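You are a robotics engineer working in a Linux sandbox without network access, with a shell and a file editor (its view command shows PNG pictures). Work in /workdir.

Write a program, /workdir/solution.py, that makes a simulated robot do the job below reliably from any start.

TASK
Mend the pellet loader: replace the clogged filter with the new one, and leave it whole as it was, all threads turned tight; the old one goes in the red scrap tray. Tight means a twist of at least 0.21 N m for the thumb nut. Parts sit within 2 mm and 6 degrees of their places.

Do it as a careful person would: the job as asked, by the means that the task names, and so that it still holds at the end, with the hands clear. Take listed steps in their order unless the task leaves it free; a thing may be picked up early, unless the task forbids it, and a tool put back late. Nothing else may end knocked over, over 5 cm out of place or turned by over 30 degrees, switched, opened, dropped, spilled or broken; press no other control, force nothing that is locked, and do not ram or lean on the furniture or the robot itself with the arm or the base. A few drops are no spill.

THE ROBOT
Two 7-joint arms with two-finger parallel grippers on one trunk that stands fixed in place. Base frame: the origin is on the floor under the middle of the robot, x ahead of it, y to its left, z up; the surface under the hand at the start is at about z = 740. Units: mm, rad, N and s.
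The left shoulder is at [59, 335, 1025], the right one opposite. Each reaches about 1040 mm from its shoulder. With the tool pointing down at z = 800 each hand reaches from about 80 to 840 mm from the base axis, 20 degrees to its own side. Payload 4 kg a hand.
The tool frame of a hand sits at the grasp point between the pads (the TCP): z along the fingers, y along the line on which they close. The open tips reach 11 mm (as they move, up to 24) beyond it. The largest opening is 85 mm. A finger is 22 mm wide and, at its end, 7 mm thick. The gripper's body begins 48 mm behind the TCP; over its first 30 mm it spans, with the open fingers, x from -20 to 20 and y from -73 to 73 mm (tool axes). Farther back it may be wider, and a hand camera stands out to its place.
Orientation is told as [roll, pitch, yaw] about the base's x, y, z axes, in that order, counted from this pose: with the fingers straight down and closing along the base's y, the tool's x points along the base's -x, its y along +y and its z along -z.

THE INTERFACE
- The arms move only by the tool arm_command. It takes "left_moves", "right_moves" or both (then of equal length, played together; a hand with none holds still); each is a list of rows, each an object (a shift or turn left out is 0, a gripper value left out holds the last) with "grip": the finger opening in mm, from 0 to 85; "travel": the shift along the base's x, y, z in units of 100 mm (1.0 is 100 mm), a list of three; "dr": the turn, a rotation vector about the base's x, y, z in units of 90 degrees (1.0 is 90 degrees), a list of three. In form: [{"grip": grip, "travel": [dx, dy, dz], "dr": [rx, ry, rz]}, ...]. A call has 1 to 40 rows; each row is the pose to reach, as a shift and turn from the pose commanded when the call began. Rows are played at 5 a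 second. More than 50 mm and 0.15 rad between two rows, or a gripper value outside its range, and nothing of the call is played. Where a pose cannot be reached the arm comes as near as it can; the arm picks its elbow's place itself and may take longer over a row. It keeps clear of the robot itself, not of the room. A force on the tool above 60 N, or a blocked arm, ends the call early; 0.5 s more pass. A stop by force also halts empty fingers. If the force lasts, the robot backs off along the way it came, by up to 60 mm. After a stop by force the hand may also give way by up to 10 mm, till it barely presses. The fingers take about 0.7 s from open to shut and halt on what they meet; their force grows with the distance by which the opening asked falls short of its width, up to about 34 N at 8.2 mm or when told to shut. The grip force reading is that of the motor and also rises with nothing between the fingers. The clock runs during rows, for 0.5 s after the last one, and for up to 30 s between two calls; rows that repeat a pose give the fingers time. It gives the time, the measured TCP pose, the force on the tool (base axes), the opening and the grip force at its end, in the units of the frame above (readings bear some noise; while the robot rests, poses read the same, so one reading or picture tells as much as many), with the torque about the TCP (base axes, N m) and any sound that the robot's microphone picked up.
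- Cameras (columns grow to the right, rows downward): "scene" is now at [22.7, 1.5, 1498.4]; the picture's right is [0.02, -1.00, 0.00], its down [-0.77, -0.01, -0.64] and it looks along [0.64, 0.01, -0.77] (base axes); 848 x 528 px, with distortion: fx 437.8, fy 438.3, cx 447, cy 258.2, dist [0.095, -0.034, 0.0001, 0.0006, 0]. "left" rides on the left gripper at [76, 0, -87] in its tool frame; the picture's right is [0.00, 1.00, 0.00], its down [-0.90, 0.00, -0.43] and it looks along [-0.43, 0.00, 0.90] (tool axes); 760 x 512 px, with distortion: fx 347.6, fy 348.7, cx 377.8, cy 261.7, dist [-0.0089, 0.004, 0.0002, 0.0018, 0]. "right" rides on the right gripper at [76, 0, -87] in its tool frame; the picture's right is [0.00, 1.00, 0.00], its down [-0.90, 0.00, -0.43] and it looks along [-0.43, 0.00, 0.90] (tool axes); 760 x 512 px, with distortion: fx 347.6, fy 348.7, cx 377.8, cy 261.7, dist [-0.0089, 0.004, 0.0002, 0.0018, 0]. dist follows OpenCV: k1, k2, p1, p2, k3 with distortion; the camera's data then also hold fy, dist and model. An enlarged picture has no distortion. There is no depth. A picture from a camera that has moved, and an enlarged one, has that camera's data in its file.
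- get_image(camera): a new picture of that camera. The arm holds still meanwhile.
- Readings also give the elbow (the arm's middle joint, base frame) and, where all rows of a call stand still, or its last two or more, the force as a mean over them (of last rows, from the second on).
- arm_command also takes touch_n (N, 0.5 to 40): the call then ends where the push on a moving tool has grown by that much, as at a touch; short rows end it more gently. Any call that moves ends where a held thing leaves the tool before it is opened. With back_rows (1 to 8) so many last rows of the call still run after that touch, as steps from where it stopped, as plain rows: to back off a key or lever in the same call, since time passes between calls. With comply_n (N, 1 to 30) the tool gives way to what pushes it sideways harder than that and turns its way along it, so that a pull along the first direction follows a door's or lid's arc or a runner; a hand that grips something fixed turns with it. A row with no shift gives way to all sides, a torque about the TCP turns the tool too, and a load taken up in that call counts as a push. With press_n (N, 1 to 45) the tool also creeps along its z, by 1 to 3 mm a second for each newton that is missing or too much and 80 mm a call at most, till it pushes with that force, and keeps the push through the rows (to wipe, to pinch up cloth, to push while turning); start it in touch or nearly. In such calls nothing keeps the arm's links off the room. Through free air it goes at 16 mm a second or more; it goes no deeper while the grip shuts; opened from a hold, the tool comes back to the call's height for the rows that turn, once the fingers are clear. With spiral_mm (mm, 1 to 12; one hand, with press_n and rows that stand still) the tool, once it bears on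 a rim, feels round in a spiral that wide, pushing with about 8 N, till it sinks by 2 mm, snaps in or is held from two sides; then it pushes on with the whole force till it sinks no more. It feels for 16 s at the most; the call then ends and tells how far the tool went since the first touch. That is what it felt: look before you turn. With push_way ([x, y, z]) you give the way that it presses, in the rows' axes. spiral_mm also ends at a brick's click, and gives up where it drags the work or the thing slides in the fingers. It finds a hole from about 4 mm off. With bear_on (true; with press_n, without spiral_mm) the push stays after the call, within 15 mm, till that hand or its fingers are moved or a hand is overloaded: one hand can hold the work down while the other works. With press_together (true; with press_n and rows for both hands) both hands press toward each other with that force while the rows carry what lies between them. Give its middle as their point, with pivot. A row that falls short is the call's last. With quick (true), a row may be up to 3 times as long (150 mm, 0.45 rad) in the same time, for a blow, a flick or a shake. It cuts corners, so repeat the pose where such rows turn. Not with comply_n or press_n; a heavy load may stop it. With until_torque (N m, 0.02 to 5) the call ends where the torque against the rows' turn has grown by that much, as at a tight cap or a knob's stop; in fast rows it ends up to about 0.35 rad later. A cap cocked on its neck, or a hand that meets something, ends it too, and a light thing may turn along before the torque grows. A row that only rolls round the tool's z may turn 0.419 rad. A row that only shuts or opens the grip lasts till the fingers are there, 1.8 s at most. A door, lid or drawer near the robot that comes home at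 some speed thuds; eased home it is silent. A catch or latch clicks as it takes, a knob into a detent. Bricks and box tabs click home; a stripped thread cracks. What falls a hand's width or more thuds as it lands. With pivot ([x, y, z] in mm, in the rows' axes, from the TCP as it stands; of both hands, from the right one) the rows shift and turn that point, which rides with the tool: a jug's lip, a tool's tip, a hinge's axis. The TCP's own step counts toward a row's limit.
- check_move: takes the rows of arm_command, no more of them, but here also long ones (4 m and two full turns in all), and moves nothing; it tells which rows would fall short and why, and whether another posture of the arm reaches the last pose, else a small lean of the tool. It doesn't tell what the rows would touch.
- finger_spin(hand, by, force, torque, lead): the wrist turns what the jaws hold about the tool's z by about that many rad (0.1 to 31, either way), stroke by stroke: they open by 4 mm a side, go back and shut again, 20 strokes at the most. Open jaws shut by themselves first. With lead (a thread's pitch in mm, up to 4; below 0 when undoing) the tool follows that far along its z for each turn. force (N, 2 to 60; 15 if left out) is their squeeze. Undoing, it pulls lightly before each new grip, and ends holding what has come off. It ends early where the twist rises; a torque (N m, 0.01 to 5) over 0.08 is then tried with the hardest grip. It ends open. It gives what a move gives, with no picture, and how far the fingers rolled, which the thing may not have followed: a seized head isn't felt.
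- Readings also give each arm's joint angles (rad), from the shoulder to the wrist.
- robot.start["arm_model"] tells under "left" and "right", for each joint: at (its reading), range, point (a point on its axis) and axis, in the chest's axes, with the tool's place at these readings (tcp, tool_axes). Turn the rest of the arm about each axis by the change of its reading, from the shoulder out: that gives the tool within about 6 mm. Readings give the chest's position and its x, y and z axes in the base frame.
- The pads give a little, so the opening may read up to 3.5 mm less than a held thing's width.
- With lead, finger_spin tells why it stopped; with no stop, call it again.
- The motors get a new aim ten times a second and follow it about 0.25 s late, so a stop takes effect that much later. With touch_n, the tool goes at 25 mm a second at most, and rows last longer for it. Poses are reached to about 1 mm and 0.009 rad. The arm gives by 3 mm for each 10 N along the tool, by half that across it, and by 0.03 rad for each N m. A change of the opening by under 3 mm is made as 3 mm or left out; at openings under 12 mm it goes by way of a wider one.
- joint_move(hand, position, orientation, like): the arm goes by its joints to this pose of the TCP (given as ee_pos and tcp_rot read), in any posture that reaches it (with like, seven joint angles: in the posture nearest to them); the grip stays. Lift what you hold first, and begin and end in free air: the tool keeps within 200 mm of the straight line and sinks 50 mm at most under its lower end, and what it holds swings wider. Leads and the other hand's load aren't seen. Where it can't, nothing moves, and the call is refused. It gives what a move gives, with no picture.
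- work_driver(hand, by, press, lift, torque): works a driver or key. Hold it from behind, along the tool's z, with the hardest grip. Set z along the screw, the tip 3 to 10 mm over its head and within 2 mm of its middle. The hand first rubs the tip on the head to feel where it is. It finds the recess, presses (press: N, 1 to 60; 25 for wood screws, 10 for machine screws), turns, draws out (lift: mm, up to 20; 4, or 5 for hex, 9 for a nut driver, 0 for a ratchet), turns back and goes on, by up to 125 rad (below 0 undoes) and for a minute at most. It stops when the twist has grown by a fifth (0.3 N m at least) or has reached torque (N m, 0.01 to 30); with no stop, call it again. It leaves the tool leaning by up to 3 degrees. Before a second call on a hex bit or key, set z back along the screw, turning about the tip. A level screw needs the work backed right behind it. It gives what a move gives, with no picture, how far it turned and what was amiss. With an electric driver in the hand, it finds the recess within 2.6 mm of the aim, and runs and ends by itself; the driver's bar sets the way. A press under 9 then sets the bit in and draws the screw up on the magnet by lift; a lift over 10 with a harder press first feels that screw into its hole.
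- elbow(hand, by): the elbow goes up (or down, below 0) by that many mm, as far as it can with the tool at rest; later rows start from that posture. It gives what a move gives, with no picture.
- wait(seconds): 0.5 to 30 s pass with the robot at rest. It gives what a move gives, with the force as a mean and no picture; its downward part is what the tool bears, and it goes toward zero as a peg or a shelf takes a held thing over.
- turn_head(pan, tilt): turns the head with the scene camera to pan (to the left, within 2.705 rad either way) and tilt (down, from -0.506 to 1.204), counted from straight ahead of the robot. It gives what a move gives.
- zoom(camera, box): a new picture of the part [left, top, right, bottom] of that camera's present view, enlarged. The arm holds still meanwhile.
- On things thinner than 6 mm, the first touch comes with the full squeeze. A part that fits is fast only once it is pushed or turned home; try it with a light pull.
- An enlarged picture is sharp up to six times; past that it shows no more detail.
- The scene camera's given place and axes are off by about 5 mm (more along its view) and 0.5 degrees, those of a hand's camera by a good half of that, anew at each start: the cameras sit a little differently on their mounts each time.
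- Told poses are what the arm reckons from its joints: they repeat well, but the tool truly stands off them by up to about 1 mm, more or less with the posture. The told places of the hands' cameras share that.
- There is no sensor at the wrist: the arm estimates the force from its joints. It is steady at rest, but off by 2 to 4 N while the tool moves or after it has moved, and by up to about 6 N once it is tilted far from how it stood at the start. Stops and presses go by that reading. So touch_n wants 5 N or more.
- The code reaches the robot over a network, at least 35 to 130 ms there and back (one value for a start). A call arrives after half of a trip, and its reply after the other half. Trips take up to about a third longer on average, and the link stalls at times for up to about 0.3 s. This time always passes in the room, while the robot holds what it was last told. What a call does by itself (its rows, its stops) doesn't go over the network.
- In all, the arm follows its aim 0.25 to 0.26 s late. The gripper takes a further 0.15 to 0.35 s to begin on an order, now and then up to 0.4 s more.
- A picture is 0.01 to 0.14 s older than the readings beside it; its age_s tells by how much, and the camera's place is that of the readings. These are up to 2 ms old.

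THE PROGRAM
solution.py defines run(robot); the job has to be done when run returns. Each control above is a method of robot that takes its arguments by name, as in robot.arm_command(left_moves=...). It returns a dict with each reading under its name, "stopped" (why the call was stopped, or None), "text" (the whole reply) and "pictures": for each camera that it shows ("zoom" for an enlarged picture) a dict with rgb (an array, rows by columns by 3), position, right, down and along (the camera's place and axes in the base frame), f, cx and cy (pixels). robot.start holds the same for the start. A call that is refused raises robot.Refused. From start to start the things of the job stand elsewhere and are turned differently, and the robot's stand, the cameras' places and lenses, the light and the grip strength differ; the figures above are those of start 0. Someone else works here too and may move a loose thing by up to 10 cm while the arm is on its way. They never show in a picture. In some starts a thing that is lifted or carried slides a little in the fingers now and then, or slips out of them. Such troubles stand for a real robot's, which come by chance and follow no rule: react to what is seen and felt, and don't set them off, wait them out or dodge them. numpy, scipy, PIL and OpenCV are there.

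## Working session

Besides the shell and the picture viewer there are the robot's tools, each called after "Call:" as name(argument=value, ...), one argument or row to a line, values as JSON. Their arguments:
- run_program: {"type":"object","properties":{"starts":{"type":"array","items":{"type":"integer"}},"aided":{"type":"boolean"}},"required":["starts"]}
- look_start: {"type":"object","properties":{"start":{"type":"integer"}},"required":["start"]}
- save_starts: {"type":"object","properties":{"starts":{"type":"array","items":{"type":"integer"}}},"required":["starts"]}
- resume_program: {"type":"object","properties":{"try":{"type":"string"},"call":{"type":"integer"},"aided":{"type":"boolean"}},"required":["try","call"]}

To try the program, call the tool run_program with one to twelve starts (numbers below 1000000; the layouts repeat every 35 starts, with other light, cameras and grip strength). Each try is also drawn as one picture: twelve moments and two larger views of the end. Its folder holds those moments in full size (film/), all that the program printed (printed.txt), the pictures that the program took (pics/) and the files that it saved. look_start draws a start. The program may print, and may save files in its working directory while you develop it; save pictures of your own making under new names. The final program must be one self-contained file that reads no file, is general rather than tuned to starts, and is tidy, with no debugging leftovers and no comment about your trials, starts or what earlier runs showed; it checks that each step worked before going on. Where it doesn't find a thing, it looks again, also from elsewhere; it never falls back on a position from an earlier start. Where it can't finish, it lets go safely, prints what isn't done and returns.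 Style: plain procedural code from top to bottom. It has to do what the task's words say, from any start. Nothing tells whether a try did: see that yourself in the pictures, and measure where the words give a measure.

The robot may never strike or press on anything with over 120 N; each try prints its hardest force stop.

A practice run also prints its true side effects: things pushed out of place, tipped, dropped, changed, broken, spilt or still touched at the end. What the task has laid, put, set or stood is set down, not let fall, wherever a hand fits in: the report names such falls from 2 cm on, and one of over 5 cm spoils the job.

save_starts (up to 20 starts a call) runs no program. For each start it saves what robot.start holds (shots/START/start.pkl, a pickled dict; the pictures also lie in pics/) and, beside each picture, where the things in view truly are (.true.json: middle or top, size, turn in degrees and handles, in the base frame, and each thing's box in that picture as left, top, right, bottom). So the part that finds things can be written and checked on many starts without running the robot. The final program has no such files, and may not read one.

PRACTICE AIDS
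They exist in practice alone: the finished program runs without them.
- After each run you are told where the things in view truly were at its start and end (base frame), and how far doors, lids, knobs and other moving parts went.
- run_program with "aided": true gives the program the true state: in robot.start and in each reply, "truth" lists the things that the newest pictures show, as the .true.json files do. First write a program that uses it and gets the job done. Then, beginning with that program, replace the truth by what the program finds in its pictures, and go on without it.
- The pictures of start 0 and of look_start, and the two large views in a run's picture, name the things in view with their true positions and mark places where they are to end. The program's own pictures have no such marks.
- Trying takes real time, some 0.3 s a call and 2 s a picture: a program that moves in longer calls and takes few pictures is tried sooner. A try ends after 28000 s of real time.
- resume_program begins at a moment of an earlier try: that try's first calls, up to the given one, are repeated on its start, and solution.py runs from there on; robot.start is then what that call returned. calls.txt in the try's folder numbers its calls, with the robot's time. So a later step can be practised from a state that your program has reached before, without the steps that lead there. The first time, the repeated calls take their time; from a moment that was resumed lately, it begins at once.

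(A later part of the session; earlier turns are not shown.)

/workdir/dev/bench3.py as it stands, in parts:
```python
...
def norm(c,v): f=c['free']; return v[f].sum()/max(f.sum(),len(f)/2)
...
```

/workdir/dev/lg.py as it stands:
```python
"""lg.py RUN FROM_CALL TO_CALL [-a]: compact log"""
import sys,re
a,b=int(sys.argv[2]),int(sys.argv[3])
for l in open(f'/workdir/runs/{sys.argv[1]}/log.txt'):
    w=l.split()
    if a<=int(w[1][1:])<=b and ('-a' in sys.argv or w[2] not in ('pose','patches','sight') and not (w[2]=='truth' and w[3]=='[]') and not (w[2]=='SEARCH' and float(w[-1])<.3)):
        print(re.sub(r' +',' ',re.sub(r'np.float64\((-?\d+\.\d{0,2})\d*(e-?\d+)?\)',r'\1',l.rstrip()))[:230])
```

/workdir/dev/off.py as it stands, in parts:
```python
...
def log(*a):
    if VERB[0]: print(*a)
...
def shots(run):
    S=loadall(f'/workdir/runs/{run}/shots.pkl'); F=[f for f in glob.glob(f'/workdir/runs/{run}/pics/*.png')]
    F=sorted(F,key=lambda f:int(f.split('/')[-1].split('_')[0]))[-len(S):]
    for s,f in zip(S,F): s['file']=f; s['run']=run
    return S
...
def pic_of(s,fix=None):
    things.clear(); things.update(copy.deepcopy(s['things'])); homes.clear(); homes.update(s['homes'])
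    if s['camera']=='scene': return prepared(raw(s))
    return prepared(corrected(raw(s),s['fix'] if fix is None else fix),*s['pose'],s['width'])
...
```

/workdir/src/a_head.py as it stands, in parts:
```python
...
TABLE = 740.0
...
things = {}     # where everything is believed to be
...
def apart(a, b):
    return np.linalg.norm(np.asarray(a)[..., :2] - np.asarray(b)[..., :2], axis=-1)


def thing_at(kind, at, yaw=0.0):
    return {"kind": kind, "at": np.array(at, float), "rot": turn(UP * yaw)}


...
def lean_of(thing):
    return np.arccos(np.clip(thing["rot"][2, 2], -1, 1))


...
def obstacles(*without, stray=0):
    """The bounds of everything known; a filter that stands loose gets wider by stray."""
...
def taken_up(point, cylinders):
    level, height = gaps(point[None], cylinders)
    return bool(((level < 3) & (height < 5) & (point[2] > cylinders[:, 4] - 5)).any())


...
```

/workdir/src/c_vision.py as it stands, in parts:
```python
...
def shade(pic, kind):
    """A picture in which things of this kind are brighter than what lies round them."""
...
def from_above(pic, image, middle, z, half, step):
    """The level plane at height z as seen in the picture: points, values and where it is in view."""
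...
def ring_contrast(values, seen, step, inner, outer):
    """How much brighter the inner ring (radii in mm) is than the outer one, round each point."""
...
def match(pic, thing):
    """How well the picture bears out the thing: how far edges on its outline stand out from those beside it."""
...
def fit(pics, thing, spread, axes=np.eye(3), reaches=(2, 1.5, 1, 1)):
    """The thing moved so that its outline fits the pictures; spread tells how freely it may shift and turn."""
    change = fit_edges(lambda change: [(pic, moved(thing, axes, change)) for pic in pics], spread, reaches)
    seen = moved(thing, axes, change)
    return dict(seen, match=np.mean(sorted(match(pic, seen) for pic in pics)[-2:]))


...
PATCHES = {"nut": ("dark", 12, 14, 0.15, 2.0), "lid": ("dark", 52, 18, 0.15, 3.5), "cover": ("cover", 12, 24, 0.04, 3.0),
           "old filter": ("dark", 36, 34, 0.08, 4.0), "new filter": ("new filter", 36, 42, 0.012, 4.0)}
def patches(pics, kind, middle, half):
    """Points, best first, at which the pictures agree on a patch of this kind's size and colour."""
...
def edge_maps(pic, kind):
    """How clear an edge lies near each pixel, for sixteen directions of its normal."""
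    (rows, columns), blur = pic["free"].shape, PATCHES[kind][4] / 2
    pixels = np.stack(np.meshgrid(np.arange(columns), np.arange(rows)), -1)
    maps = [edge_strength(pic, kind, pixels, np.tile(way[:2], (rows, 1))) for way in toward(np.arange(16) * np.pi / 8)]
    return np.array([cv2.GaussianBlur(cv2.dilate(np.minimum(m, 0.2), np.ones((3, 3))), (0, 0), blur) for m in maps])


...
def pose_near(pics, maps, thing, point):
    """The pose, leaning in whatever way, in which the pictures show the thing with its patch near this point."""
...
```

```bash
cd /workdir; cat > dev/sets.py <<'E'
"""collects search sets (4 views) with the truth of the lost thing"""
exec(open('/workdir/dev/off.py').read())
TN={"nut": "thumb nut", "lid": "housing lid", "cover": "filter cover", "old filter": "clogged filter","new filter":"new filter"}
def sets(pattern):
    out=[]
    for d in sorted(glob.glob(f'/workdir/runs/{pattern}')):
        run=d.split('/')[-1]
        try: S=shots(run)
        except Exception as e: continue
        calls=sorted({int(l.split()[1][1:]) for l in open(d+'/log.txt') if l.split()[2]=='patches'})
        for n in calls:
            G=[s for s in S if s['n']<=n and s['camera']!='scene'][-4:]
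            T=G[-1]['things']; lost=[k for k,t in T.items() if t.get('lost')]
            if len(lost)!=1: continue
            name=lost[0]; kind=T[name]['kind']
            c=[t for s in G for t in s['truth'] or [] if t['name']==TN[kind] and 'centre' in t and all(apart(t['centre'],o['at'])>8 for k,o in T.items() if k!=name and o['kind']==kind)]
            out.append(dict(run=run,n=n,G=G,name=name,kind=kind,true=c[0] if c else None,mid=np.mean([s['pose'][0] for s in G],0)))
    return out
E
cat > dev/t21.py <<'E'
exec(open('/workdir/dev/sets.py').read())
def patches2(pics, kind, middle, half, mode):
    colour, _, radius, least, _ = PATCHES[kind]
    images, heights, layers = [shade(pic, colour) for pic in pics], TABLE + np.arange(12, 160, 8), []
    images = [np.clip(image - np.median(image) - 0.2, 0, 0.7 if colour == "dark" else 0.25) for image in images]
    L=[]
    for z in heights:
        planes = [from_above(pic, image, middle, z, half, 3) for pic, image in zip(pics, images)]
        L.append(np.sort([ring_contrast(values, seen, 3, (0, radius), (radius + 3, radius + 12)) for _, values, seen in planes],0))
    L=np.array(L); R=[]
    for w in mode:
        layers=np.einsum('k,zkxy->zxy',w,L)
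        score, points = np.max(layers, 0), planes[0][0].copy()
        points[..., 2] = heights[np.argmax(layers, 0)]
        peaks = (score > least) & (score == cv2.dilate(score, np.ones((2 * radius // 3 + 2,) * 2)))
        R.append(points[peaks][np.argsort(-score[peaks])])
    return R
W=[(0,1/3,1/3,1/3),(0,0,.5,.5),(0,.15,.5,.35),(0,0,1,0)]
for q in sets('02[46]*'):
    t=q['true']
    if t is None or apart(t['centre'],q['mid'])>240: continue
    P=[pic_of(s) for s in q['G']]
    others = obstacles(q['name'], "housing", "tray"); loader=things['housing']['at']
    res=[]
    for C in patches2(P,q['kind'],q['mid'],270,W):
        C=np.array([p for p in C if not taken_up(p,others) and p[0]>loader[0]-425 and apart(p,[0,0])>270]).reshape(-1,3)
        d=np.linalg.norm(C-t['centre'],axis=1); k=np.flatnonzero(d<(45 if q['kind']=='lid' else 25 if 'filter' in q['kind'] else 16))
        res.append('%d/%d d%2.0f'%(k[0],len(C),d[k[0]]) if len(k) else '  --    ')
    print(q['run'],q['n'],q['name'].ljust(10),t['centre'],t['tilt'],' | '.join(res),flush=True)
E
python3 dev/t21.py
```

```text
024_start46 148 lid        [532.0, 105.0, 813.0] 37 0/7 d27 | 0/20 d24 | 0/11 d24 | 0/9 d24
024_start46 170 lid        [440.0, 101.0, 771.0] 0 0/5 d26 | 0/12 d26 | 0/5 d26 | 0/4 d26
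024_start46 365 nut 3      [561.0, 34.0, 749.0] 0 0/17 d 5 | 0/21 d 5 | 0/19 d 5 | 0/17 d 5
024_start46 386 nut 3      [569.0, 52.0, 749.0] 180 0/13 d 3 | 0/21 d 5 | 0/17 d 5 | 0/13 d 5
024_start46 408 nut 3      [556.0, 32.0, 755.0] 90 0/11 d 4 | 0/22 d 4 | 0/14 d 4 | 0/14 d 4
024_start46 430 nut 3      [521.0, 27.0, 749.0] 0 0/12 d 4 | 0/16 d 4 | 0/11 d 4 | 0/12 d 4
024_start47 159 lid        [469.0, 189.0, 769.0] 133 1/13 d30 | 3/19 d28 | 1/15 d28 | 2/10 d28
024_start47 167 lid        [469.0, 189.0, 769.0] 133 1/20 d29 | 3/22 d29 | 2/22 d29 | 2/18 d31
024_start47 175 lid        [469.0, 189.0, 769.0] 133   --     |   --     |   --     |   --    
024_start47 215 lid        [469.0, 189.0, 769.0] 133 1/12 d28 | 3/19 d28 | 2/14 d28 | 2/11 d28
024_start47 223 lid        [469.0, 189.0, 769.0] 133 0/20 d29 | 2/24 d29 | 1/21 d29 | 1/17 d29
024_start47 231 lid        [469.0, 189.0, 769.0] 133   --     |   --     |   --     |   --    
024_start47 294 lid        [469.0, 189.0, 769.0] 133 1/14 d28 | 3/21 d28 | 1/15 d28 | 2/12 d28
024_start47 302 lid        [469.0, 189.0, 769.0] 133 0/20 d29 | 3/23 d27 | 1/23 d27 | 2/18 d27
024_start47 310 lid        [469.0, 189.0, 769.0] 133   --     |   --     |   --     |   --    
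024_start49 189 old filter [656.0, -124.0, 768.0] 90 0/10 d13 | 0/10 d13 | 0/9 d13 | 0/11 d13
024_start49 211 old filter [593.0, -79.0, 768.0] 90 0/10 d25 | 0/10 d18 | 0/10 d25 | 0/7 d17
024_start49 296 cover      [660.0, 100.0, 833.0] 0 0/1 d 8 | 0/1 d 8 | 0/1 d 8 | 0/1 d 8
024_start49 322 lid        [406.0, 10.0, 771.0] 0 0/4 d19 | 0/13 d20 | 0/5 d19 | 0/5 d20
024_start49 359 nut 1      [740.0, 100.0, 841.0] 0 0/13 d10 | 0/18 d10 | 0/17 d10 | 0/14 d10
024_start49 441 nut 2      [521.0, 105.0, 749.0] 180 0/10 d 6 | 0/19 d 6 | 0/13 d 6 | 0/6 d 6
024_start49 463 nut 2      [508.0, 80.0, 755.0] 90 0/7 d 4 | 0/16 d 4 | 0/6 d 4 | 0/7 d 4
024_start49 486 nut 2      [506.0, 65.0, 749.0] 0 0/8 d 4 | 0/17 d 4 | 0/10 d 4 | 0/6 d 4
024_start49 547 nut 3      [532.0, -11.0, 749.0] 0 0/11 d 4 | 0/20 d 4 | 0/14 d 4 | 0/11 d 4
024_start49 565 nut 3      [532.0, -11.0, 749.0] 0 0/11 d 4 | 0/19 d 4 | 0/13 d 4 | 0/12 d 4
024_start49 583 nut 3      [532.0, -11.0, 749.0] 0 0/11 d 4 | 0/19 d 4 | 0/14 d 4 | 0/9 d 4
024_start49 601 nut 3      [532.0, -11.0, 749.0] 0 0/10 d 4 | 0/20 d 4 | 0/13 d 4 | 0/11 d 4
024_start49 619 nut 3      [532.0, -11.0, 749.0] 0 0/10 d 4 | 0/17 d 4 | 0/12 d 4 | 0/11 d 4
024_start49 637 nut 3      [532.0, -11.0, 749.0] 0 0/8 d 4 | 0/21 d 4 | 0/12 d 4 | 0/11 d 4
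024_start49 655 nut 3      [532.0, -11.0, 749.0] 0 0/9 d 4 | 0/18 d 4 | 0/14 d 4 | 0/11 d 4
024_start49 673 nut 3      [532.0, -11.0, 749.0] 0 0/10 d 4 | 0/18 d 4 | 0/13 d 4 | 0/11 d 4
024_start49 691 nut 3      [532.0, -11.0, 749.0] 0 0/11 d 4 | 0/21 d 4 | 0/13 d 4 | 0/11 d 4
024_start49 711 nut 3      [532.0, -11.0, 749.0] 0 0/9 d 4 | 0/17 d 4 | 0/13 d 4 | 0/11 d 4
024_start49 729 nut 3      [532.0, -11.0, 749.0] 0 0/9 d 4 | 0/18 d 4 | 0/13 d 4 | 0/11 d 4
024_start49 747 nut 3      [532.0, -11.0, 749.0] 0 0/11 d 4 | 0/20 d 4 | 0/12 d 4 | 0/11 d 4
024_start49 765 nut 3      [532.0, -11.0, 749.0] 0 0/9 d 4 | 0/18 d 4 | 0/13 d 4 | 0/11 d 4
024_start49 783 nut 3      [532.0, -11.0, 749.0] 0 0/9 d 4 | 0/18 d 4 | 0/12 d 4 | 0/11 d 4
024_start49 801 nut 3      [532.0, -11.0, 749.0] 0 0/9 d 4 | 0/18 d 4 | 0/13 d 4 | 0/12 d 4
024_start49 819 nut 3      [532.0, -11.0, 749.0] 0 0/9 d 4 | 0/19 d 4 | 0/14 d 4 | 0/11 d 4
024_start49 837 nut 3      [532.0, -11.0, 749.0] 0 0/10 d 4 | 0/18 d 4 | 0/14 d 4 | 0/10 d 4
024_start49 855 nut 3      [532.0, -11.0, 749.0] 0 0/10 d 4 | 0/21 d 4 | 0/15 d 4 | 0/10 d 4
024_start49 873 nut 3      [532.0, -11.0, 749.0] 0 0/10 d 4 | 0/19 d 4 | 0/12 d 4 | 0/12 d 4
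024_start49 893 nut 3      [532.0, -11.0, 749.0] 0 0/9 d 4 | 0/20 d 4 | 0/13 d 4 | 0/11 d 4
024_start49 911 nut 3      [532.0, -11.0, 749.0] 0 0/9 d 4 | 0/18 d 4 | 0/10 d 4 | 0/12 d 4
024_start49 929 nut 3      [532.0, -11.0, 749.0] 0 0/9 d 4 | 0/21 d 4 | 0/12 d 4 | 0/11 d 4
024_start49 947 nut 3      [532.0, -11.0, 749.0] 0 0/11 d 4 | 0/21 d 4 | 0/14 d 4 | 0/11 d 4
024_start49 965 nut 3      [532.0, -11.0, 749.0] 0 0/11 d 4 | 0/19 d 4 | 0/13 d 4 | 0/11 d 4
024_start49 983 nut 3      [532.0, -11.0, 749.0] 0 0/10 d 4 | 0/18 d 4 | 0/12 d 4 | 0/11 d 4
024_start49 1001 nut 3      [532.0, -11.0, 749.0] 0 0/10 d 4 | 0/19 d 4 | 0/11 d 4 | 0/11 d 4
024_start49 1019 nut 3      [532.0, -11.0, 749.0] 0 0/9 d 4 | 0/19 d 4 | 0/12 d 4 | 0/11 d 4
024_start49 1037 nut 3      [532.0, -11.0, 749.0] 0 0/10 d 4 | 0/20 d 4 | 0/14 d 4 | 0/10 d 4
024_start49 1055 nut 3      [532.0, -11.0, 749.0] 0 0/11 d 4 | 0/18 d 4 | 0/13 d 4 | 0/11 d 4
024_start49 1075 nut 3      [532.0, -11.0, 749.0] 0 0/10 d 4 | 0/19 d 4 | 0/13 d 4 | 0/12 d 4
024_start49 1093 nut 3      [532.0, -11.0, 749.0] 0 0/9 d 4 | 0/20 d 4 | 0/14 d 4 | 0/11 d 4
024_start49 1111 nut 3      [532.0, -11.0, 749.0] 0 0/13 d 4 | 0/20 d 4 | 0/13 d 4 | 0/10 d 4
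024_start49 1129 nut 3      [532.0, -11.0, 749.0] 0 0/9 d 4 | 0/18 d 4 | 0/15 d 4 | 0/11 d 4
024_start49 1147 nut 3      [532.0, -11.0, 749.0] 0 0/12 d 4 | 0/17 d 4 | 0/12 d 4 | 0/11 d 4
024_start49 1165 nut 3      [532.0, -11.0, 749.0] 0 0/11 d 4 | 0/19 d 4 | 0/14 d 4 | 0/12 d 4
024_start49 1183 nut 3      [532.0, -11.0, 749.0] 0 0/9 d 4 | 0/20 d 4 | 0/12 d 4 | 0/10 d 4
024_start49 1201 nut 3      [532.0, -11.0, 749.0] 0 0/11 d 4 | 0/19 d 4 | 0/12 d 4 | 0/10 d 4
024_start49 1219 nut 3      [532.0, -11.0, 749.0] 0 0/10 d 4 | 0/18 d 4 | 0/12 d 4 | 0/10 d 4
024_start49 1237 nut 3      [532.0, -11.0, 749.0] 0 0/10 d 4 | 0/19 d 4 | 0/11 d 4 | 0/10 d 4
024_start50 79 nut 1      [776.0, 264.0, 749.0] 180 0/16 d 4 | 0/24 d 6 | 0/17 d 4 | 0/15 d 4
024_start50 101 nut 1      [709.0, 309.0, 754.0] 90 0/10 d 2 | 0/16 d 2 | 0/11 d 2 | 0/11 d 3
024_start50 123 nut 1      [694.0, 373.0, 749.0] 180 0/11 d 4 | 0/17 d 6 | 0/12 d 4 | 0/11 d 6
024_start50 145 nut 1      [689.0, 369.0, 755.0] 90 0/7 d 3 | 0/10 d 3 | 0/4 d 3 | 0/8 d 3
024_start50 167 nut 1      [691.0, 368.0, 749.0] 0 0/7 d 4 | 0/13 d 4 | 0/8 d 4 | 0/8 d 4
024_start50 262 nut 3      [552.0, 2.0, 749.0] 0 0/9 d 3 | 0/20 d 3 | 0/12 d 3 | 0/13 d 3
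024_start50 353 old filter [970.0, -44.0, 768.0] 90   --     |   --     |   --     |   --    
024_start50 361 old filter [970.0, -44.0, 768.0] 90   --     |   --     |   --     |   --    
024_start52 222 cover      [508.0, 126.0, 755.0] 0 0/1 d 5 | 0/1 d14 | 0/1 d 5 | 0/1 d14
024_start52 256 lid        [671.0, 112.0, 867.0] 0 0/12 d24 | 0/16 d24 | 0/12 d25 | 0/11 d33
024_start52 345 nut 2      [523.0, 142.0, 749.0] 180 0/12 d 5 | 0/15 d 5 | 0/14 d 5 | 0/8 d 3
024_start52 367 nut 2      [500.0, 112.0, 749.0] 180 0/13 d 7 | 0/13 d 7 | 0/12 d 7 | 0/7 d 7
024_start52 389 nut 2      [448.0, -29.0, 755.0] 90 0/9 d 4 | 0/14 d 4 | 0/9 d 4 | 0/9 d 4
024_start52 411 nut 2      [451.0, -30.0, 749.0] 0 0/8 d 4 | 0/13 d 4 | 0/10 d 4 | 0/9 d 4
024_start53 147 nut 3      [626.0, -2.0, 749.0] 0 0/15 d 3 | 0/29 d 3 | 0/22 d 3 | 0/14 d 3
024_start53 197 cover      [405.0, 193.0, 755.0] 0 0/3 d 5 | 0/4 d 6 | 0/3 d 6 | 0/1 d 6
024_start53 223 cover      [410.0, 189.0, 755.0] 0 0/1 d 5 | 0/1 d 5 | 0/1 d 5 | 0/1 d 5
024_start53 263 old filter [700.0, -179.0, 780.0] 0 1/5 d13 | 1/7 d 7 | 1/6 d13 | 1/6 d 7
024_start53 334 lid        [632.0, 338.0, 771.0] 0 0/6 d25 | 0/10 d25 | 0/7 d25 | 0/6 d25
024_start53 458 nut 3      [620.0, 81.0, 841.0] 0 0/8 d 9 | 0/13 d 3 | 0/13 d 9 | 0/9 d 3
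024_start56 63 nut 1      [731.0, 308.0, 749.0] 0 0/19 d 3 | 0/22 d 3 | 0/20 d 3 | 0/12 d 3
024_start56 125 nut 2      [549.0, 301.0, 749.0] 0 0/9 d 4 | 0/13 d 4 | 0/11 d 4 | 0/6 d 4
024_start56 226 lid        [757.0, 477.0, 781.0] 133 3/8 d43 |   --     | 3/10 d43 |   --    
024_start56 286 lid        [757.0, 477.0, 781.0] 133 3/8 d39 |   --     | 4/10 d39 |   --    
024_start56 346 lid        [757.0, 477.0, 781.0] 133 2/7 d42 |   --     | 3/12 d42 |   --    
024_start59 113 nut 2      [543.0, 91.0, 755.0] 90 0/15 d 4 | 0/15 d 4 | 0/13 d 4 | 0/11 d 4
024_start59 135 nut 2      [522.0, 87.0, 755.0] 90 0/12 d 4 | 0/17 d 4 | 0/12 d 4 | 0/7 d 4
024_start59 157 nut 2      [600.0, 190.0, 749.0] 0 0/12 d 4 | 0/12 d 4 | 0/12 d 4 | 0/7 d 4
024_start59 206 nut 3      [577.0, -61.0, 749.0] 180 0/20 d 4 | 0/30 d 4 | 0/24 d 4 | 0/19 d 4
024_start59 214 nut 3      [577.0, -61.0, 749.0] 180 0/13 d 6 | 0/25 d 8 | 0/14 d 6 | 0/13 d 8
024_start59 222 nut 3      [577.0, -61.0, 749.0] 180 0/12 d 3 | 0/21 d 3 | 0/15 d 3 | 1/13 d 5
026_start48 151 nut 3      [533.0, -8.0, 749.0] 0 0/14 d 5 | 0/17 d 5 | 0/11 d 5 | 0/11 d 3
026_start48 217 old filter [730.0, -198.0, 785.0] 63   --     |   --     |   --     |   --    
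026_start48 240 old filter [618.0, -91.0, 776.0] 0 0/8 d17 | 0/12 d 8 | 0/8 d17 | 0/8 d 9
026_start48 309 lid        [415.0, 85.0, 767.0] 133 0/15 d28 | 1/20 d30 | 0/18 d28 | 1/12 d30
026_start48 320 lid        [415.0, 85.0, 767.0] 133   --     |   --     |   --     |   --    
026_start49 84 nut 1      [730.0, 245.0, 749.0] 0 0/16 d 3 | 0/23 d 3 | 0/18 d 3 | 0/15 d11
026_start49 95 nut 1      [734.0, 181.0, 749.0] 0 0/18 d 4 | 0/23 d 4 | 0/17 d 4 | 0/11 d 6
026_start49 150 nut 2      [586.0, 185.0, 749.0] 0 0/6 d 4 | 0/14 d 4 | 0/9 d 4 | 0/5 d 4
026_start49 164 nut 2      [586.0, 185.0, 749.0] 0 0/7 d 5 | 0/14 d 5 | 0/10 d 5 | 0/8 d 5
026_start49 218 nut 3      [612.0, -104.0, 755.0] 90 0/14 d 3 | 0/22 d 3 | 0/18 d 3 | 0/19 d 8
026_start49 240 nut 3      [586.0, -100.0, 749.0] 180 0/19 d 5 | 0/31 d 5 | 0/21 d 5 | 0/17 d 5
026_start49 262 nut 3      [563.0, -83.0, 754.0] 90 0/18 d 3 | 0/28 d 3 | 0/21 d 3 | 0/18 d 3
026_start49 280 nut 3      [625.0, -194.0, 754.0] 90 0/17 d 4 | 2/22 d 4 | 0/18 d 4 | 0/19 d 7
026_start49 291 nut 3      [625.0, -194.0, 754.0] 90 1/17 d 4 | 2/30 d 3 | 1/24 d 3 | 1/18 d 3
026_start49 322 nut 3      [557.0, -118.0, 755.0] 90 0/19 d 3 | 0/27 d 3 | 0/19 d 3 | 0/16 d 3
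026_start49 344 nut 3      [558.0, -121.0, 749.0] 0 0/17 d 5 | 0/27 d 5 | 0/20 d 5 | 0/18 d 5
026_start49 394 cover      [699.0, 203.0, 757.0] 137 0/2 d 6 | 0/1 d 7 | 0/1 d 6 | 0/1 d 6
026_start49 416 cover      [699.0, 226.0, 757.0] 136 0/1 d 4 | 0/1 d11 | 0/1 d 4 | 0/1 d 4
026_start49 438 cover      [648.0, 283.0, 755.0] 0 0/1 d 6 | 0/1 d13 | 0/1 d 6 | 0/1 d 6
026_start49 518 lid        [445.0, 47.0, 771.0] 0 0/4 d24 | 0/10 d26 | 0/7 d26 | 0/6 d26
026_start49 537 lid        [419.0, 60.0, 768.0] 133 5/11 d25 | 3/19 d35 | 3/9 d28 | 4/10 d28
026_start49 545 lid        [419.0, 60.0, 768.0] 133 7/10 d27 | 6/16 d27 | 7/15 d27 | 4/13 d27
026_start49 553 lid        [419.0, 60.0, 768.0] 133 0/4 d35 | 0/14 d35 | 0/6 d35 | 0/5 d30
026_start49 584 lid        [426.0, 9.0, 771.0] 0 0/7 d24 | 0/13 d24 | 0/9 d24 | 0/8 d24
026_start50 152 nut 3      [592.0, -27.0, 749.0] 180 0/10 d 4 | 0/18 d 4 | 0/12 d 4 | 0/10 d 4
026_start50 185 nut 3      [446.0, -8.0, 749.0] 180 0/10 d 3 | 0/19 d 4 | 0/11 d 3 | 0/9 d 4
026_start50 207 nut 3      [474.0, 8.0, 749.0] 180 0/11 d 3 | 0/16 d 3 | 0/9 d 3 | 0/8 d 3
026_start50 238 nut 3      [467.0, 11.0, 755.0] 90 0/10 d 3 | 0/16 d 6 | 0/9 d 6 | 0/6 d 5
026_start50 269 nut 3      [471.0, 10.0, 749.0] 0 0/11 d 3 | 0/19 d 3 | 0/11 d 3 | 0/6 d 3
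026_start50 390 lid        [631.0, 298.0, 771.0] 0 0/9 d26 | 0/9 d26 | 0/9 d26 | 0/8 d26
026_start50 410 lid        [672.0, 100.0, 851.0] 0 0/7 d25 | 0/11 d25 | 0/9 d25 | 0/5 d25
026_start50 447 nut 1      [739.0, 131.0, 749.0] 0   --     |   --     |   --     |   --    
026_start50 455 nut 1      [739.0, 131.0, 749.0] 0 0/10 d11 | 0/11 d11 | 0/11 d11 | 1/8 d11
026_start51 152 nut 3      [531.0, -110.0, 749.0] 0 0/16 d 4 | 0/29 d 3 | 0/20 d 3 | 2/21 d 3
026_start51 185 lid        [492.0, -17.0, 781.0] 133 0/11 d38 | 1/20 d35 | 0/13 d35 | 1/11 d35
026_start51 204 lid        [513.0, 250.0, 781.0] 133 1/6 d35 | 1/13 d32 | 1/7 d32 | 0/6 d32
026_start54 133 nut 2      [438.0, 134.0, 749.0] 180 0/9 d 4 | 0/14 d 7 | 0/10 d 7 | 0/7 d 7
026_start54 155 nut 2      [430.0, -30.0, 754.0] 90 0/8 d 2 | 0/16 d 2 | 0/7 d 2 | 0/6 d 2
026_start54 186 nut 2      [431.0, -30.0, 749.0] 0 0/9 d 4 | 0/16 d 4 | 0/9 d 4 | 0/7 d 4
026_start54 245 nut 3      [559.0, -112.0, 749.0] 0 0/11 d 3 | 0/29 d 3 | 0/14 d 3 | 0/16 d 3
026_start54 295 cover      [645.0, 154.0, 755.0] 0 0/1 d 5 | 0/2 d 5 | 0/1 d 5 | 0/1 d 5
026_start54 306 cover      [580.0, 202.0, 755.0] 0 0/1 d 6 | 0/2 d 6 | 0/1 d 6 | 0/1 d 6
026_start54 375 cover      [569.0, 161.0, 755.0] 0 0/1 d 5 | 0/1 d13 | 0/1 d 5 | 0/1 d 5
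026_start54 410 lid        [536.0, 95.0, 771.0] 0 0/7 d26 | 0/14 d26 | 0/8 d26 | 0/5 d26
026_start54 546 nut 3      [559.0, -117.0, 749.0] 0 0/13 d 3 | 0/23 d 3 | 0/13 d 3 | 0/15 d 3
026_start55 79 nut 1      [730.0, 172.0, 749.0] 0 0/20 d 3 | 0/19 d 3 | 0/18 d 3 | 0/14 d11
026_start55 101 nut 1      [729.0, 212.0, 749.0] 0 0/19 d 3 | 0/22 d 3 | 0/19 d 3 | 0/17 d 3
026_start55 214 lid        [409.0, 81.0, 768.0] 133 5/10 d43 | 8/20 d34 | 7/12 d34 | 9/13 d27
026_start55 222 lid        [409.0, 81.0, 768.0] 133   --     |   --     |   --     |   --    
026_start55 230 lid        [409.0, 81.0, 768.0] 133 0/5 d44 | 2/8 d38 | 0/5 d45 | 2/9 d39
026_start55 260 lid        [283.0, 359.0, 766.0] 133 1/2 d27 | 0/4 d40 | 0/2 d40 | 0/2 d40
026_start56 228 lid        [724.0, 427.0, 768.0] 133 0/13 d29 | 0/18 d29 | 0/15 d29 | 0/11 d29
026_start56 250 lid        [663.0, 431.0, 767.0] 133 1/9 d36 |   --     | 1/11 d36 |   --    
026_start56 260 lid        [663.0, 431.0, 767.0] 133 2/9 d36 | 1/15 d36 | 1/13 d36 | 1/12 d30
026_start56 289 lid        [616.0, 452.0, 778.0] 144 0/5 d37 | 1/10 d36 | 1/7 d37 | 1/6 d37
026_start56 297 lid        [616.0, 452.0, 778.0] 144 1/9 d37 | 1/19 d30 | 1/10 d30 | 1/11 d31
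026_start56 313 lid        [616.0, 452.0, 778.0] 144   --     |   --     |   --     | 3/13 d44
026_start56 350 lid        [616.0, 452.0, 778.0] 144 0/5 d35 | 1/11 d31 | 1/8 d35 | 1/7 d32
026_start56 358 lid        [616.0, 452.0, 778.0] 144 1/9 d30 | 0/17 d30 | 1/11 d30 | 1/11 d32
026_start56 374 lid        [616.0, 452.0, 778.0] 144   --     | 11/19 d44 |   --     | 4/16 d44
026_start59 118 nut 2      [561.0, 93.0, 749.0] 180 0/12 d 3 | 0/21 d 5 | 0/17 d 3 | 0/11 d 4
026_start59 129 nut 2      [607.0, 124.0, 749.0] 180 0/11 d 5 | 0/20 d 5 | 0/15 d 5 | 0/12 d 5
026_start59 151 nut 2      [590.0, 170.0, 754.0] 90 0/11 d 2 | 0/16 d 3 | 0/13 d 3 | 0/8 d 3
026_start59 173 nut 2      [597.0, 184.0, 749.0] 0 0/11 d 4 | 0/12 d 4 | 0/12 d 4 | 0/8 d 4
026_start59 267 old filter [633.0, -214.0, 780.0] 0 0/6 d20 | 0/9 d20 | 0/6 d20 |   --    
026_start59 336 lid        [673.0, 0.0, 851.0] 0 0/11 d25 | 0/19 d25 | 0/15 d25 | 0/14 d25
026_start59 372 nut 1      [776.0, 126.0, 749.0] 180 0/23 d 4 | 0/24 d 6 | 0/21 d 4 | 0/20 d 6
026_start59 397 nut 1      [696.0, 259.0, 755.0] 90 0/13 d 3 | 0/18 d 3 | 0/15 d 3 | 0/13 d 4
026_start59 419 nut 1      [688.0, 297.0, 749.0] 0 0/17 d 3 | 0/22 d 3 | 0/18 d 3 | 0/14 d 3
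026_start59 531 nut 3      [634.0, 95.0, 749.0] 180 0/9 d 6 | 0/16 d 5 | 0/11 d 6 | 0/12 d 5
026_start59 553 nut 3      [588.0, 169.0, 753.0] 47 0/9 d 3 | 0/10 d 3 | 0/7 d 3 | 0/4 d 3
026_start59 564 nut 3      [588.0, 169.0, 753.0] 47 0/6 d 2 | 0/10 d 2 | 0/7 d 2 | 0/5 d 2
026_start59 575 nut 3      [588.0, 169.0, 753.0] 47 0/8 d 2 | 0/8 d 2 | 0/7 d 2 | 0/5 d 2
026_start59 586 nut 3      [588.0, 169.0, 753.0] 47 0/9 d 3 | 0/12 d 3 | 0/7 d 3 | 0/4 d 2
026_start59 597 nut 3      [588.0, 169.0, 753.0] 47 0/7 d 2 | 0/10 d 2 | 0/7 d 2 | 0/4 d 2
026_start59 608 nut 3      [588.0, 169.0, 753.0] 47 0/8 d 3 | 0/11 d 3 | 0/7 d 3 | 0/5 d 3
026_start59 619 nut 3      [588.0, 169.0, 753.0] 47 0/8 d 3 | 0/9 d 3 | 0/8 d 3 | 0/4 d 3
026_start59 630 nut 3      [588.0, 169.0, 753.0] 47 0/8 d 2 | 0/10 d 2 | 0/7 d 2 | 0/5 d 2
026_start59 641 nut 3      [588.0, 169.0, 753.0] 47 0/9 d 2 | 0/10 d 2 | 0/7 d 2 | 0/4 d 2
026_start59 657 nut 3      [588.0, 169.0, 753.0] 47 0/6 d 1 | 0/12 d 1 | 0/8 d 1 | 0/4 d 1
026_start59 668 nut 3      [588.0, 169.0, 753.0] 47 0/7 d 2 | 0/10 d 2 | 0/7 d 2 | 0/4 d 2
026_start59 679 nut 3      [588.0, 169.0, 753.0] 47 0/8 d 2 | 0/10 d 2 | 0/6 d 2 | 0/4 d 2
026_start59 690 nut 3      [588.0, 169.0, 753.0] 47 0/8 d 2 | 0/9 d 2 | 0/7 d 2 | 0/4 d 2
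026_start59 701 nut 3      [588.0, 169.0, 753.0] 47 0/8 d 2 | 0/10 d 2 | 0/7 d 2 | 0/5 d 2
026_start59 712 nut 3      [588.0, 169.0, 753.0] 47 0/7 d 2 | 0/10 d 2 | 0/7 d 2 | 0/5 d 2
026_start59 723 nut 3      [588.0, 169.0, 753.0] 47 0/9 d 2 | 0/12 d 2 | 0/8 d 2 | 0/5 d 2
026_start59 745 nut 3      [589.0, 171.0, 749.0] 0 0/9 d 4 | 0/10 d 3 | 0/7 d 4 | 0/7 d 3
```

```bash
cd /workdir; python3 dev/lg.py 026_start50 150 270 | grep -E "RIGHT|set down|SEARCH|DROP|TEXT|STEP|hold" | cut -c1-200; echo; python3 dev/lg.py 026_start49 215 345 | grep -E "RIGHT|set down|SEARCH|DROP|TEXT|STEP|hold" | cut -c1-200; echo; python3 dev/lg.py 026_start50 445 470 | cut -c1-200
```

```text
 264.5 #152 SEARCH nut 3 [590.37 -26.58 752. ] [591.75 -27.06 749. ] 180.000 0.505
 264.5 #152 RIGHTING nut 3 left (-1.52, -0.01, array([ 0., 0., 13.]), 29.5)
 291.9 #160 hold nut 3 [-1.39 -1.15 0.16] [0. 0. 0.] [0.67, 0.65] [528.4 -10.62 794.06]
 295.6 #161 set down [530.39 -10.83 758.36] 740.319 179.840
 308.8 #174 SEARCH nut 3 [530.59 -11.05 752. ] [531.34 -11.32 749. ] 180.000 0.487
 308.8 #174 RIGHTING nut 3 left (-2.13, -0.50, array([ 0., 0., 13.]), 29.5)
 338.4 #185 SEARCH nut 3 [447.34 -8.32 752. ] [446.09 -9.51 749. ] 180.000 0.521
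 338.4 #185 RIGHTING nut 3 left (-1.03, -0.50, array([ 0., 0., 13.]), 29.5)
 362.1 #192 DROP nut 3 [444.11 -15.15 797.52] r 244.390
 364.1 #196 STEP remove ('nut 3',) 2
 378.2 #207 SEARCH nut 3 [474.11 8.85 752. ] [474.47 7.59 749. ] 180.000 0.545
 378.2 #207 RIGHTING nut 3 left (-0.24, -0.50, array([ 0., 0., 13.]), 29.5)
 398.1 #213 TEXT unfolding [474.47 7.59 797.44 -0.24 -0.5 ]
 424.6 #224 hold nut 3 [-1.96 -0.27 0.05] [ 0. 0. -0.] [0.65, 0.61] [474.83 -0.79 790.67]
 427.4 #225 set down [468.46 0.05 754.29] 739.498 90.936
 442.8 #238 SEARCH nut 3 [466.82 11.97 752. ] [467.35 10.49 754.5 ] 90.000 0.727
 442.8 #238 RIGHTING nut 3 left (1.33, -0.50, array([ 0., 0., 13.]), 29.5)
 459.8 #244 TEXT unfolding [468.28 14.38 799.5 1.33 -0.5 ]
 485.8 #255 hold nut 3 [-1.01 -0.05 0.28] [ 0. -0. 0.02] [0.8, 0.83] [470.23 8.46 776. ]
 488.6 #256 set down [470.25 9.07 739.57] 739.417 0.953
 504.1 #269 SEARCH nut 3 [470.02 10.67 752. ] [471.11 9.21 749. ] 0.000 0.717

 403.2 #218 SEARCH nut 3 [ 613.99 -103.99 752. ] [ 610.48 -103.03 754.5 ] 90.000 0.681
 403.2 #218 RIGHTING nut 3 left (-0.21, 0.07, array([ 0., 0., 13.]), 29.5)
 432.3 #225 DROP nut 3 [603.74 -72.15 790.5 ] r 181.053
 434.3 #229 STEP remove ('nut 3',) 2
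 446.9 #240 SEARCH nut 3 [582.74 -99.15 752. ] [ 584.71 -100.06 749. ] 180.000 0.499
 446.9 #240 RIGHTING nut 3 left (-2.41, -0.50, array([ 0., 0., 13.]), 29.5)
 474.4 #248 hold nut 3 [-1.46 1.13 -0.09] [-0. -0. -0.01] [0.6, 0.61] [560.61 -96.79 790.88]
 477.9 #249 set down [562.58 -96.56 755.54] 740.964 90.233
 493.9 #262 SEARCH nut 3 [562.99 -81.1 752. ] [561.79 -82.16 754.5 ] 90.000 0.760
 493.9 #262 RIGHTING nut 3 left (-0.75, -0.01, array([0., 0., 9.]), 18)
 512.6 #269 TEXT ['stopped in row 4 (left hand): the held thing left the tool; the commanded pose is now the measured one'] [558.09 -79.71 789.6 -0.94 -0.02] [ 1. -0.6 1. ] 0.0
 512.6 #269 STEP remove ('nut 3',) 3
 524.3 #280 SEARCH nut 3 [ 626.6 -192.06 752. ] [ 624.1 -193.93 754.5 ] 90.000 0.440
 524.3 #280 SEARCH nut 3 [701.6 17.94 752. ] [702.7 26.15 766.05] 125.548 0.370
 524.3 #280 RIGHTING nut 3 left (0.34, 0.56, array([ 0., 0., 13.]), 29.5)
 562.3 #291 SEARCH nut 3 [ 743.92 -288.91 776. ] [ 750.52 -289.33 765.45] 68.268 0.355
 562.3 #291 SEARCH nut 3 [ 626.92 -192.91 752. ] [ 624.41 -193.98 754.5 ] 90.000 0.455
 562.3 #291 SEARCH nut 3 [ 752.92 -165.91 760. ] [ 749.35 -173.68 768.38] 69.969 0.355
 562.3 #291 SEARCH nut 3 [716.92 -0.91 784. ] [708.12 16.67 769.5 ] 131.862 0.353
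 562.3 #291 RIGHTING nut 3 left (-2.79, -0.6, array([ 0., 0., 13.]), 29.5)
 601.2 #297 TEXT unfolding [ 628.17 -192.6 799.5 -2.79 -0.6 ]
 624.5 #308 hold nut 3 [-0.56 -0.93 -0.09] [0. 0. 0.] [0.47, 0.27] [ 552.59 -126.25 791.01]
 627.5 #309 set down [ 553.42 -126.94 754.51] 740.020 89.896
 642.1 #322 SEARCH nut 3 [ 555.41 -117.45 752. ] [ 555.48 -117.74 754.5 ] 90.000 0.749
 642.1 #322 RIGHTING nut 3 left (0.91, -0.40, array([ 0., 0., 13.]), 29.5)
 664.9 #330 hold nut 3 [-1.25 1.04 0.12] [0.02 0. 0.09] [0.82, 0.8] [ 556.03 -119.62 777.74]
 667.3 #331 set down [ 557.46 -119.6 740.28] 739.272 6.441
 681.5 #344 SEARCH nut 3 [ 556.32 -120.17 752. ] [ 556.7 -120.41 749. ] 0.000 0.728

 782.1 #445 truth [('thumb nut', [739.0, 131.0, 749.0], 740.0, -40.0, 0)] hand [736.48 145.79 949.18 -0.26 0.39]
 816.1 #453 truth [('new filter', [660.0, 100.0, 790.0], 754.0, -176.0, 0), ('filter cover', [661.0, 100.0, 833.0], 818.0, -91.0, 0), ('housing lid', [673.0, 101.0, 851.0], 820.0, -90.0, 0)] hand [680
```

```bash
cd /workdir; python3 dev/lg.py 026_start50 447 456 -a | grep -v "pose" | cut -c1-220; cat > dev/t22.py <<'E'
exec(open('/workdir/dev/sets.py').read())
for q in sets('026_start50'):
    if q['n'] not in (447,455): continue
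    P=[pic_of(s) for s in q['G']]; t=np.array(q['true']['centre'])
    C=patches(P,'nut',q['mid'],270); print([(k,c) for k,c in enumerate(C) if apart(c,t)<50])
    images=[shade(p,'dark') for p in P]; images = [np.clip(image - np.median(image) - 0.2, 0, 0.7) for image in images]
    for z in (752,768,784,800,816):
        pl=[from_above(p,i,t,z,60,3) for p,i in zip(P,images)]
        c=np.array([ring_contrast(v,s,3,(0,14),(17,26)) for _,v,s in pl]); sc=np.sort(c,0)[-3:].mean(0)[12:29,12:29]; i=np.unravel_index(sc.argmax(),sc.shape)
        print(z,pl[0][0][i[0]+12,i[1]+12],c[:,i[0]+12,i[1]+12],sc.max())
    maps=[edge_maps(p,'nut') for p in P]; s=pose_near(P,maps,things['nut 1'],t+[0,0,3]); print(s['at'],lean_of(s),s['match'],[round(match(p,s),2) for p in P])
    print([round(match(p,fit([p],thing_at('nut',t-[0,0,9],np.radians(-40)),(2,2,1,0,0,.2))),2) for p in P])
E
python3 dev/t22.py
```

```text
 784.0 #447 truth [] hand [645.8 77.12 949.29 -0.4 0.4 ]
 784.0 #447 patches [[532.28, 209.39, 752.0, 0.52], [661.28, 101.39, 856.0, 0.46], [724.28, 41.39, 760.0, 0.31], [898.28, 269.39, 792.0, 0.3], [733.28, 125.39, 792.0, 0.29]]
 784.0 #447 SEARCH nut 1 [724.28 41.39 760. ] [710.99 23.59 754.5 ] 90.000 0.202
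 784.0 #447 SEARCH nut 1 [898.28 269.39 792. ] [913.9 283.09 754.5 ] 90.000 0.289
 784.0 #447 SEARCH nut 1 [733.28 125.39 792. ] [744.43 132.71 754.5 ] 90.000 0.197
 784.0 #447 SEARCH nut 1 [901.28 146.39 792. ] [905.04 148.24 802.02] 90.000 0.263
 812.2 #449 truth [] hand [501.8 165.17 949.19 -0.36 0.4 ]
 814.2 #451 truth [] hand [646.47 207.19 949.62 -0.21 0.4 ]
 816.1 #453 truth [('new filter', [660.0, 100.0, 790.0], 754.0, -176.0, 0), ('filter cover', [661.0, 100.0, 833.0], 818.0, -91.0, 0), ('housing lid', [673.0, 101.0, 851.0], 820.0, -90.0, 0)] hand [680.07 98.58 949.22 -0.
 818.0 #455 truth [] hand [584.07 39.37 949.43 -0.5 0.4 ]
 818.0 #455 patches [[658.91, 102.56, 864.0, 0.52], [529.91, 207.56, 752.0, 0.51], [748.91, -161.44, 752.0, 0.4], [664.91, -155.44, 752.0, 0.33], [739.91, 132.56, 752.0, 0.32]]
 818.0 #455 SEARCH nut 1 [ 748.91 -161.44 752. ] [ 745.08 -162.52 751.89] 45.501 0.242
 818.0 #455 SEARCH nut 1 [ 664.91 -155.44 752. ] [ 656.64 -163.77 758.5 ] 90.000 0.133
 818.0 #455 SEARCH nut 1 [739.91 132.56 752. ] [742.54 134.29 754.5 ] 90.000 0.278
 818.0 #455 SEARCH nut 1 [ 685.91 -158.44 752. ] [ 697.52 -157.81 757.3 ] 120.925 0.125
[(6, array([732.31, 125.49, 792.  ]))]
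752 [742. 134. 752.] [0.15 0.29 0.22 0.28] 0.26199803
768 [739. 137. 768.] [0.13 0.29 0.2  0.26] 0.25185665
784 [733. 125. 784.] [-0.03  0.29  0.32  0.2 ] 0.26943627
800 [733. 125. 800.] [-0.02  0.28  0.35  0.2 ] 0.27605307
816 [736. 128. 816.] [-0.03  0.2   0.39  0.19] 0.25787595
[743.36 138.9  761.47] 2.30653286752946 0.25259727513836144 [np.float64(0.12), np.float64(0.28), np.float64(0.36), np.float64(0.17)]
[np.float64(-0.01), np.float64(0.15), np.float64(0.23), np.float64(0.17)]
[(2, array([738.1 , 130.58, 760.  ]))]
752 [739. 131. 752.] [-0.    0.46  0.49 -0.04] 0.31785098
768 [739. 131. 768.] [ 0.    0.43  0.53 -0.  ] 0.31880078
784 [736. 131. 784.] [ 0.    0.39  0.49 -0.  ] 0.29406384
800 [733. 134. 800.] [0.   0.37 0.39 0.  ] 0.25310966
816 [733. 128. 816.] [ 0.    0.17  0.44 -0.  ] 0.20440471
[748.99 142.   754.5 ] 1.5707963267948966 0.3067475205017143 [np.float64(0.02), np.float64(0.38), np.float64(0.09), np.float64(0.0)]
[np.float64(0.03), np.float64(0.47), np.float64(0.19), np.float64(-0.0)]
```

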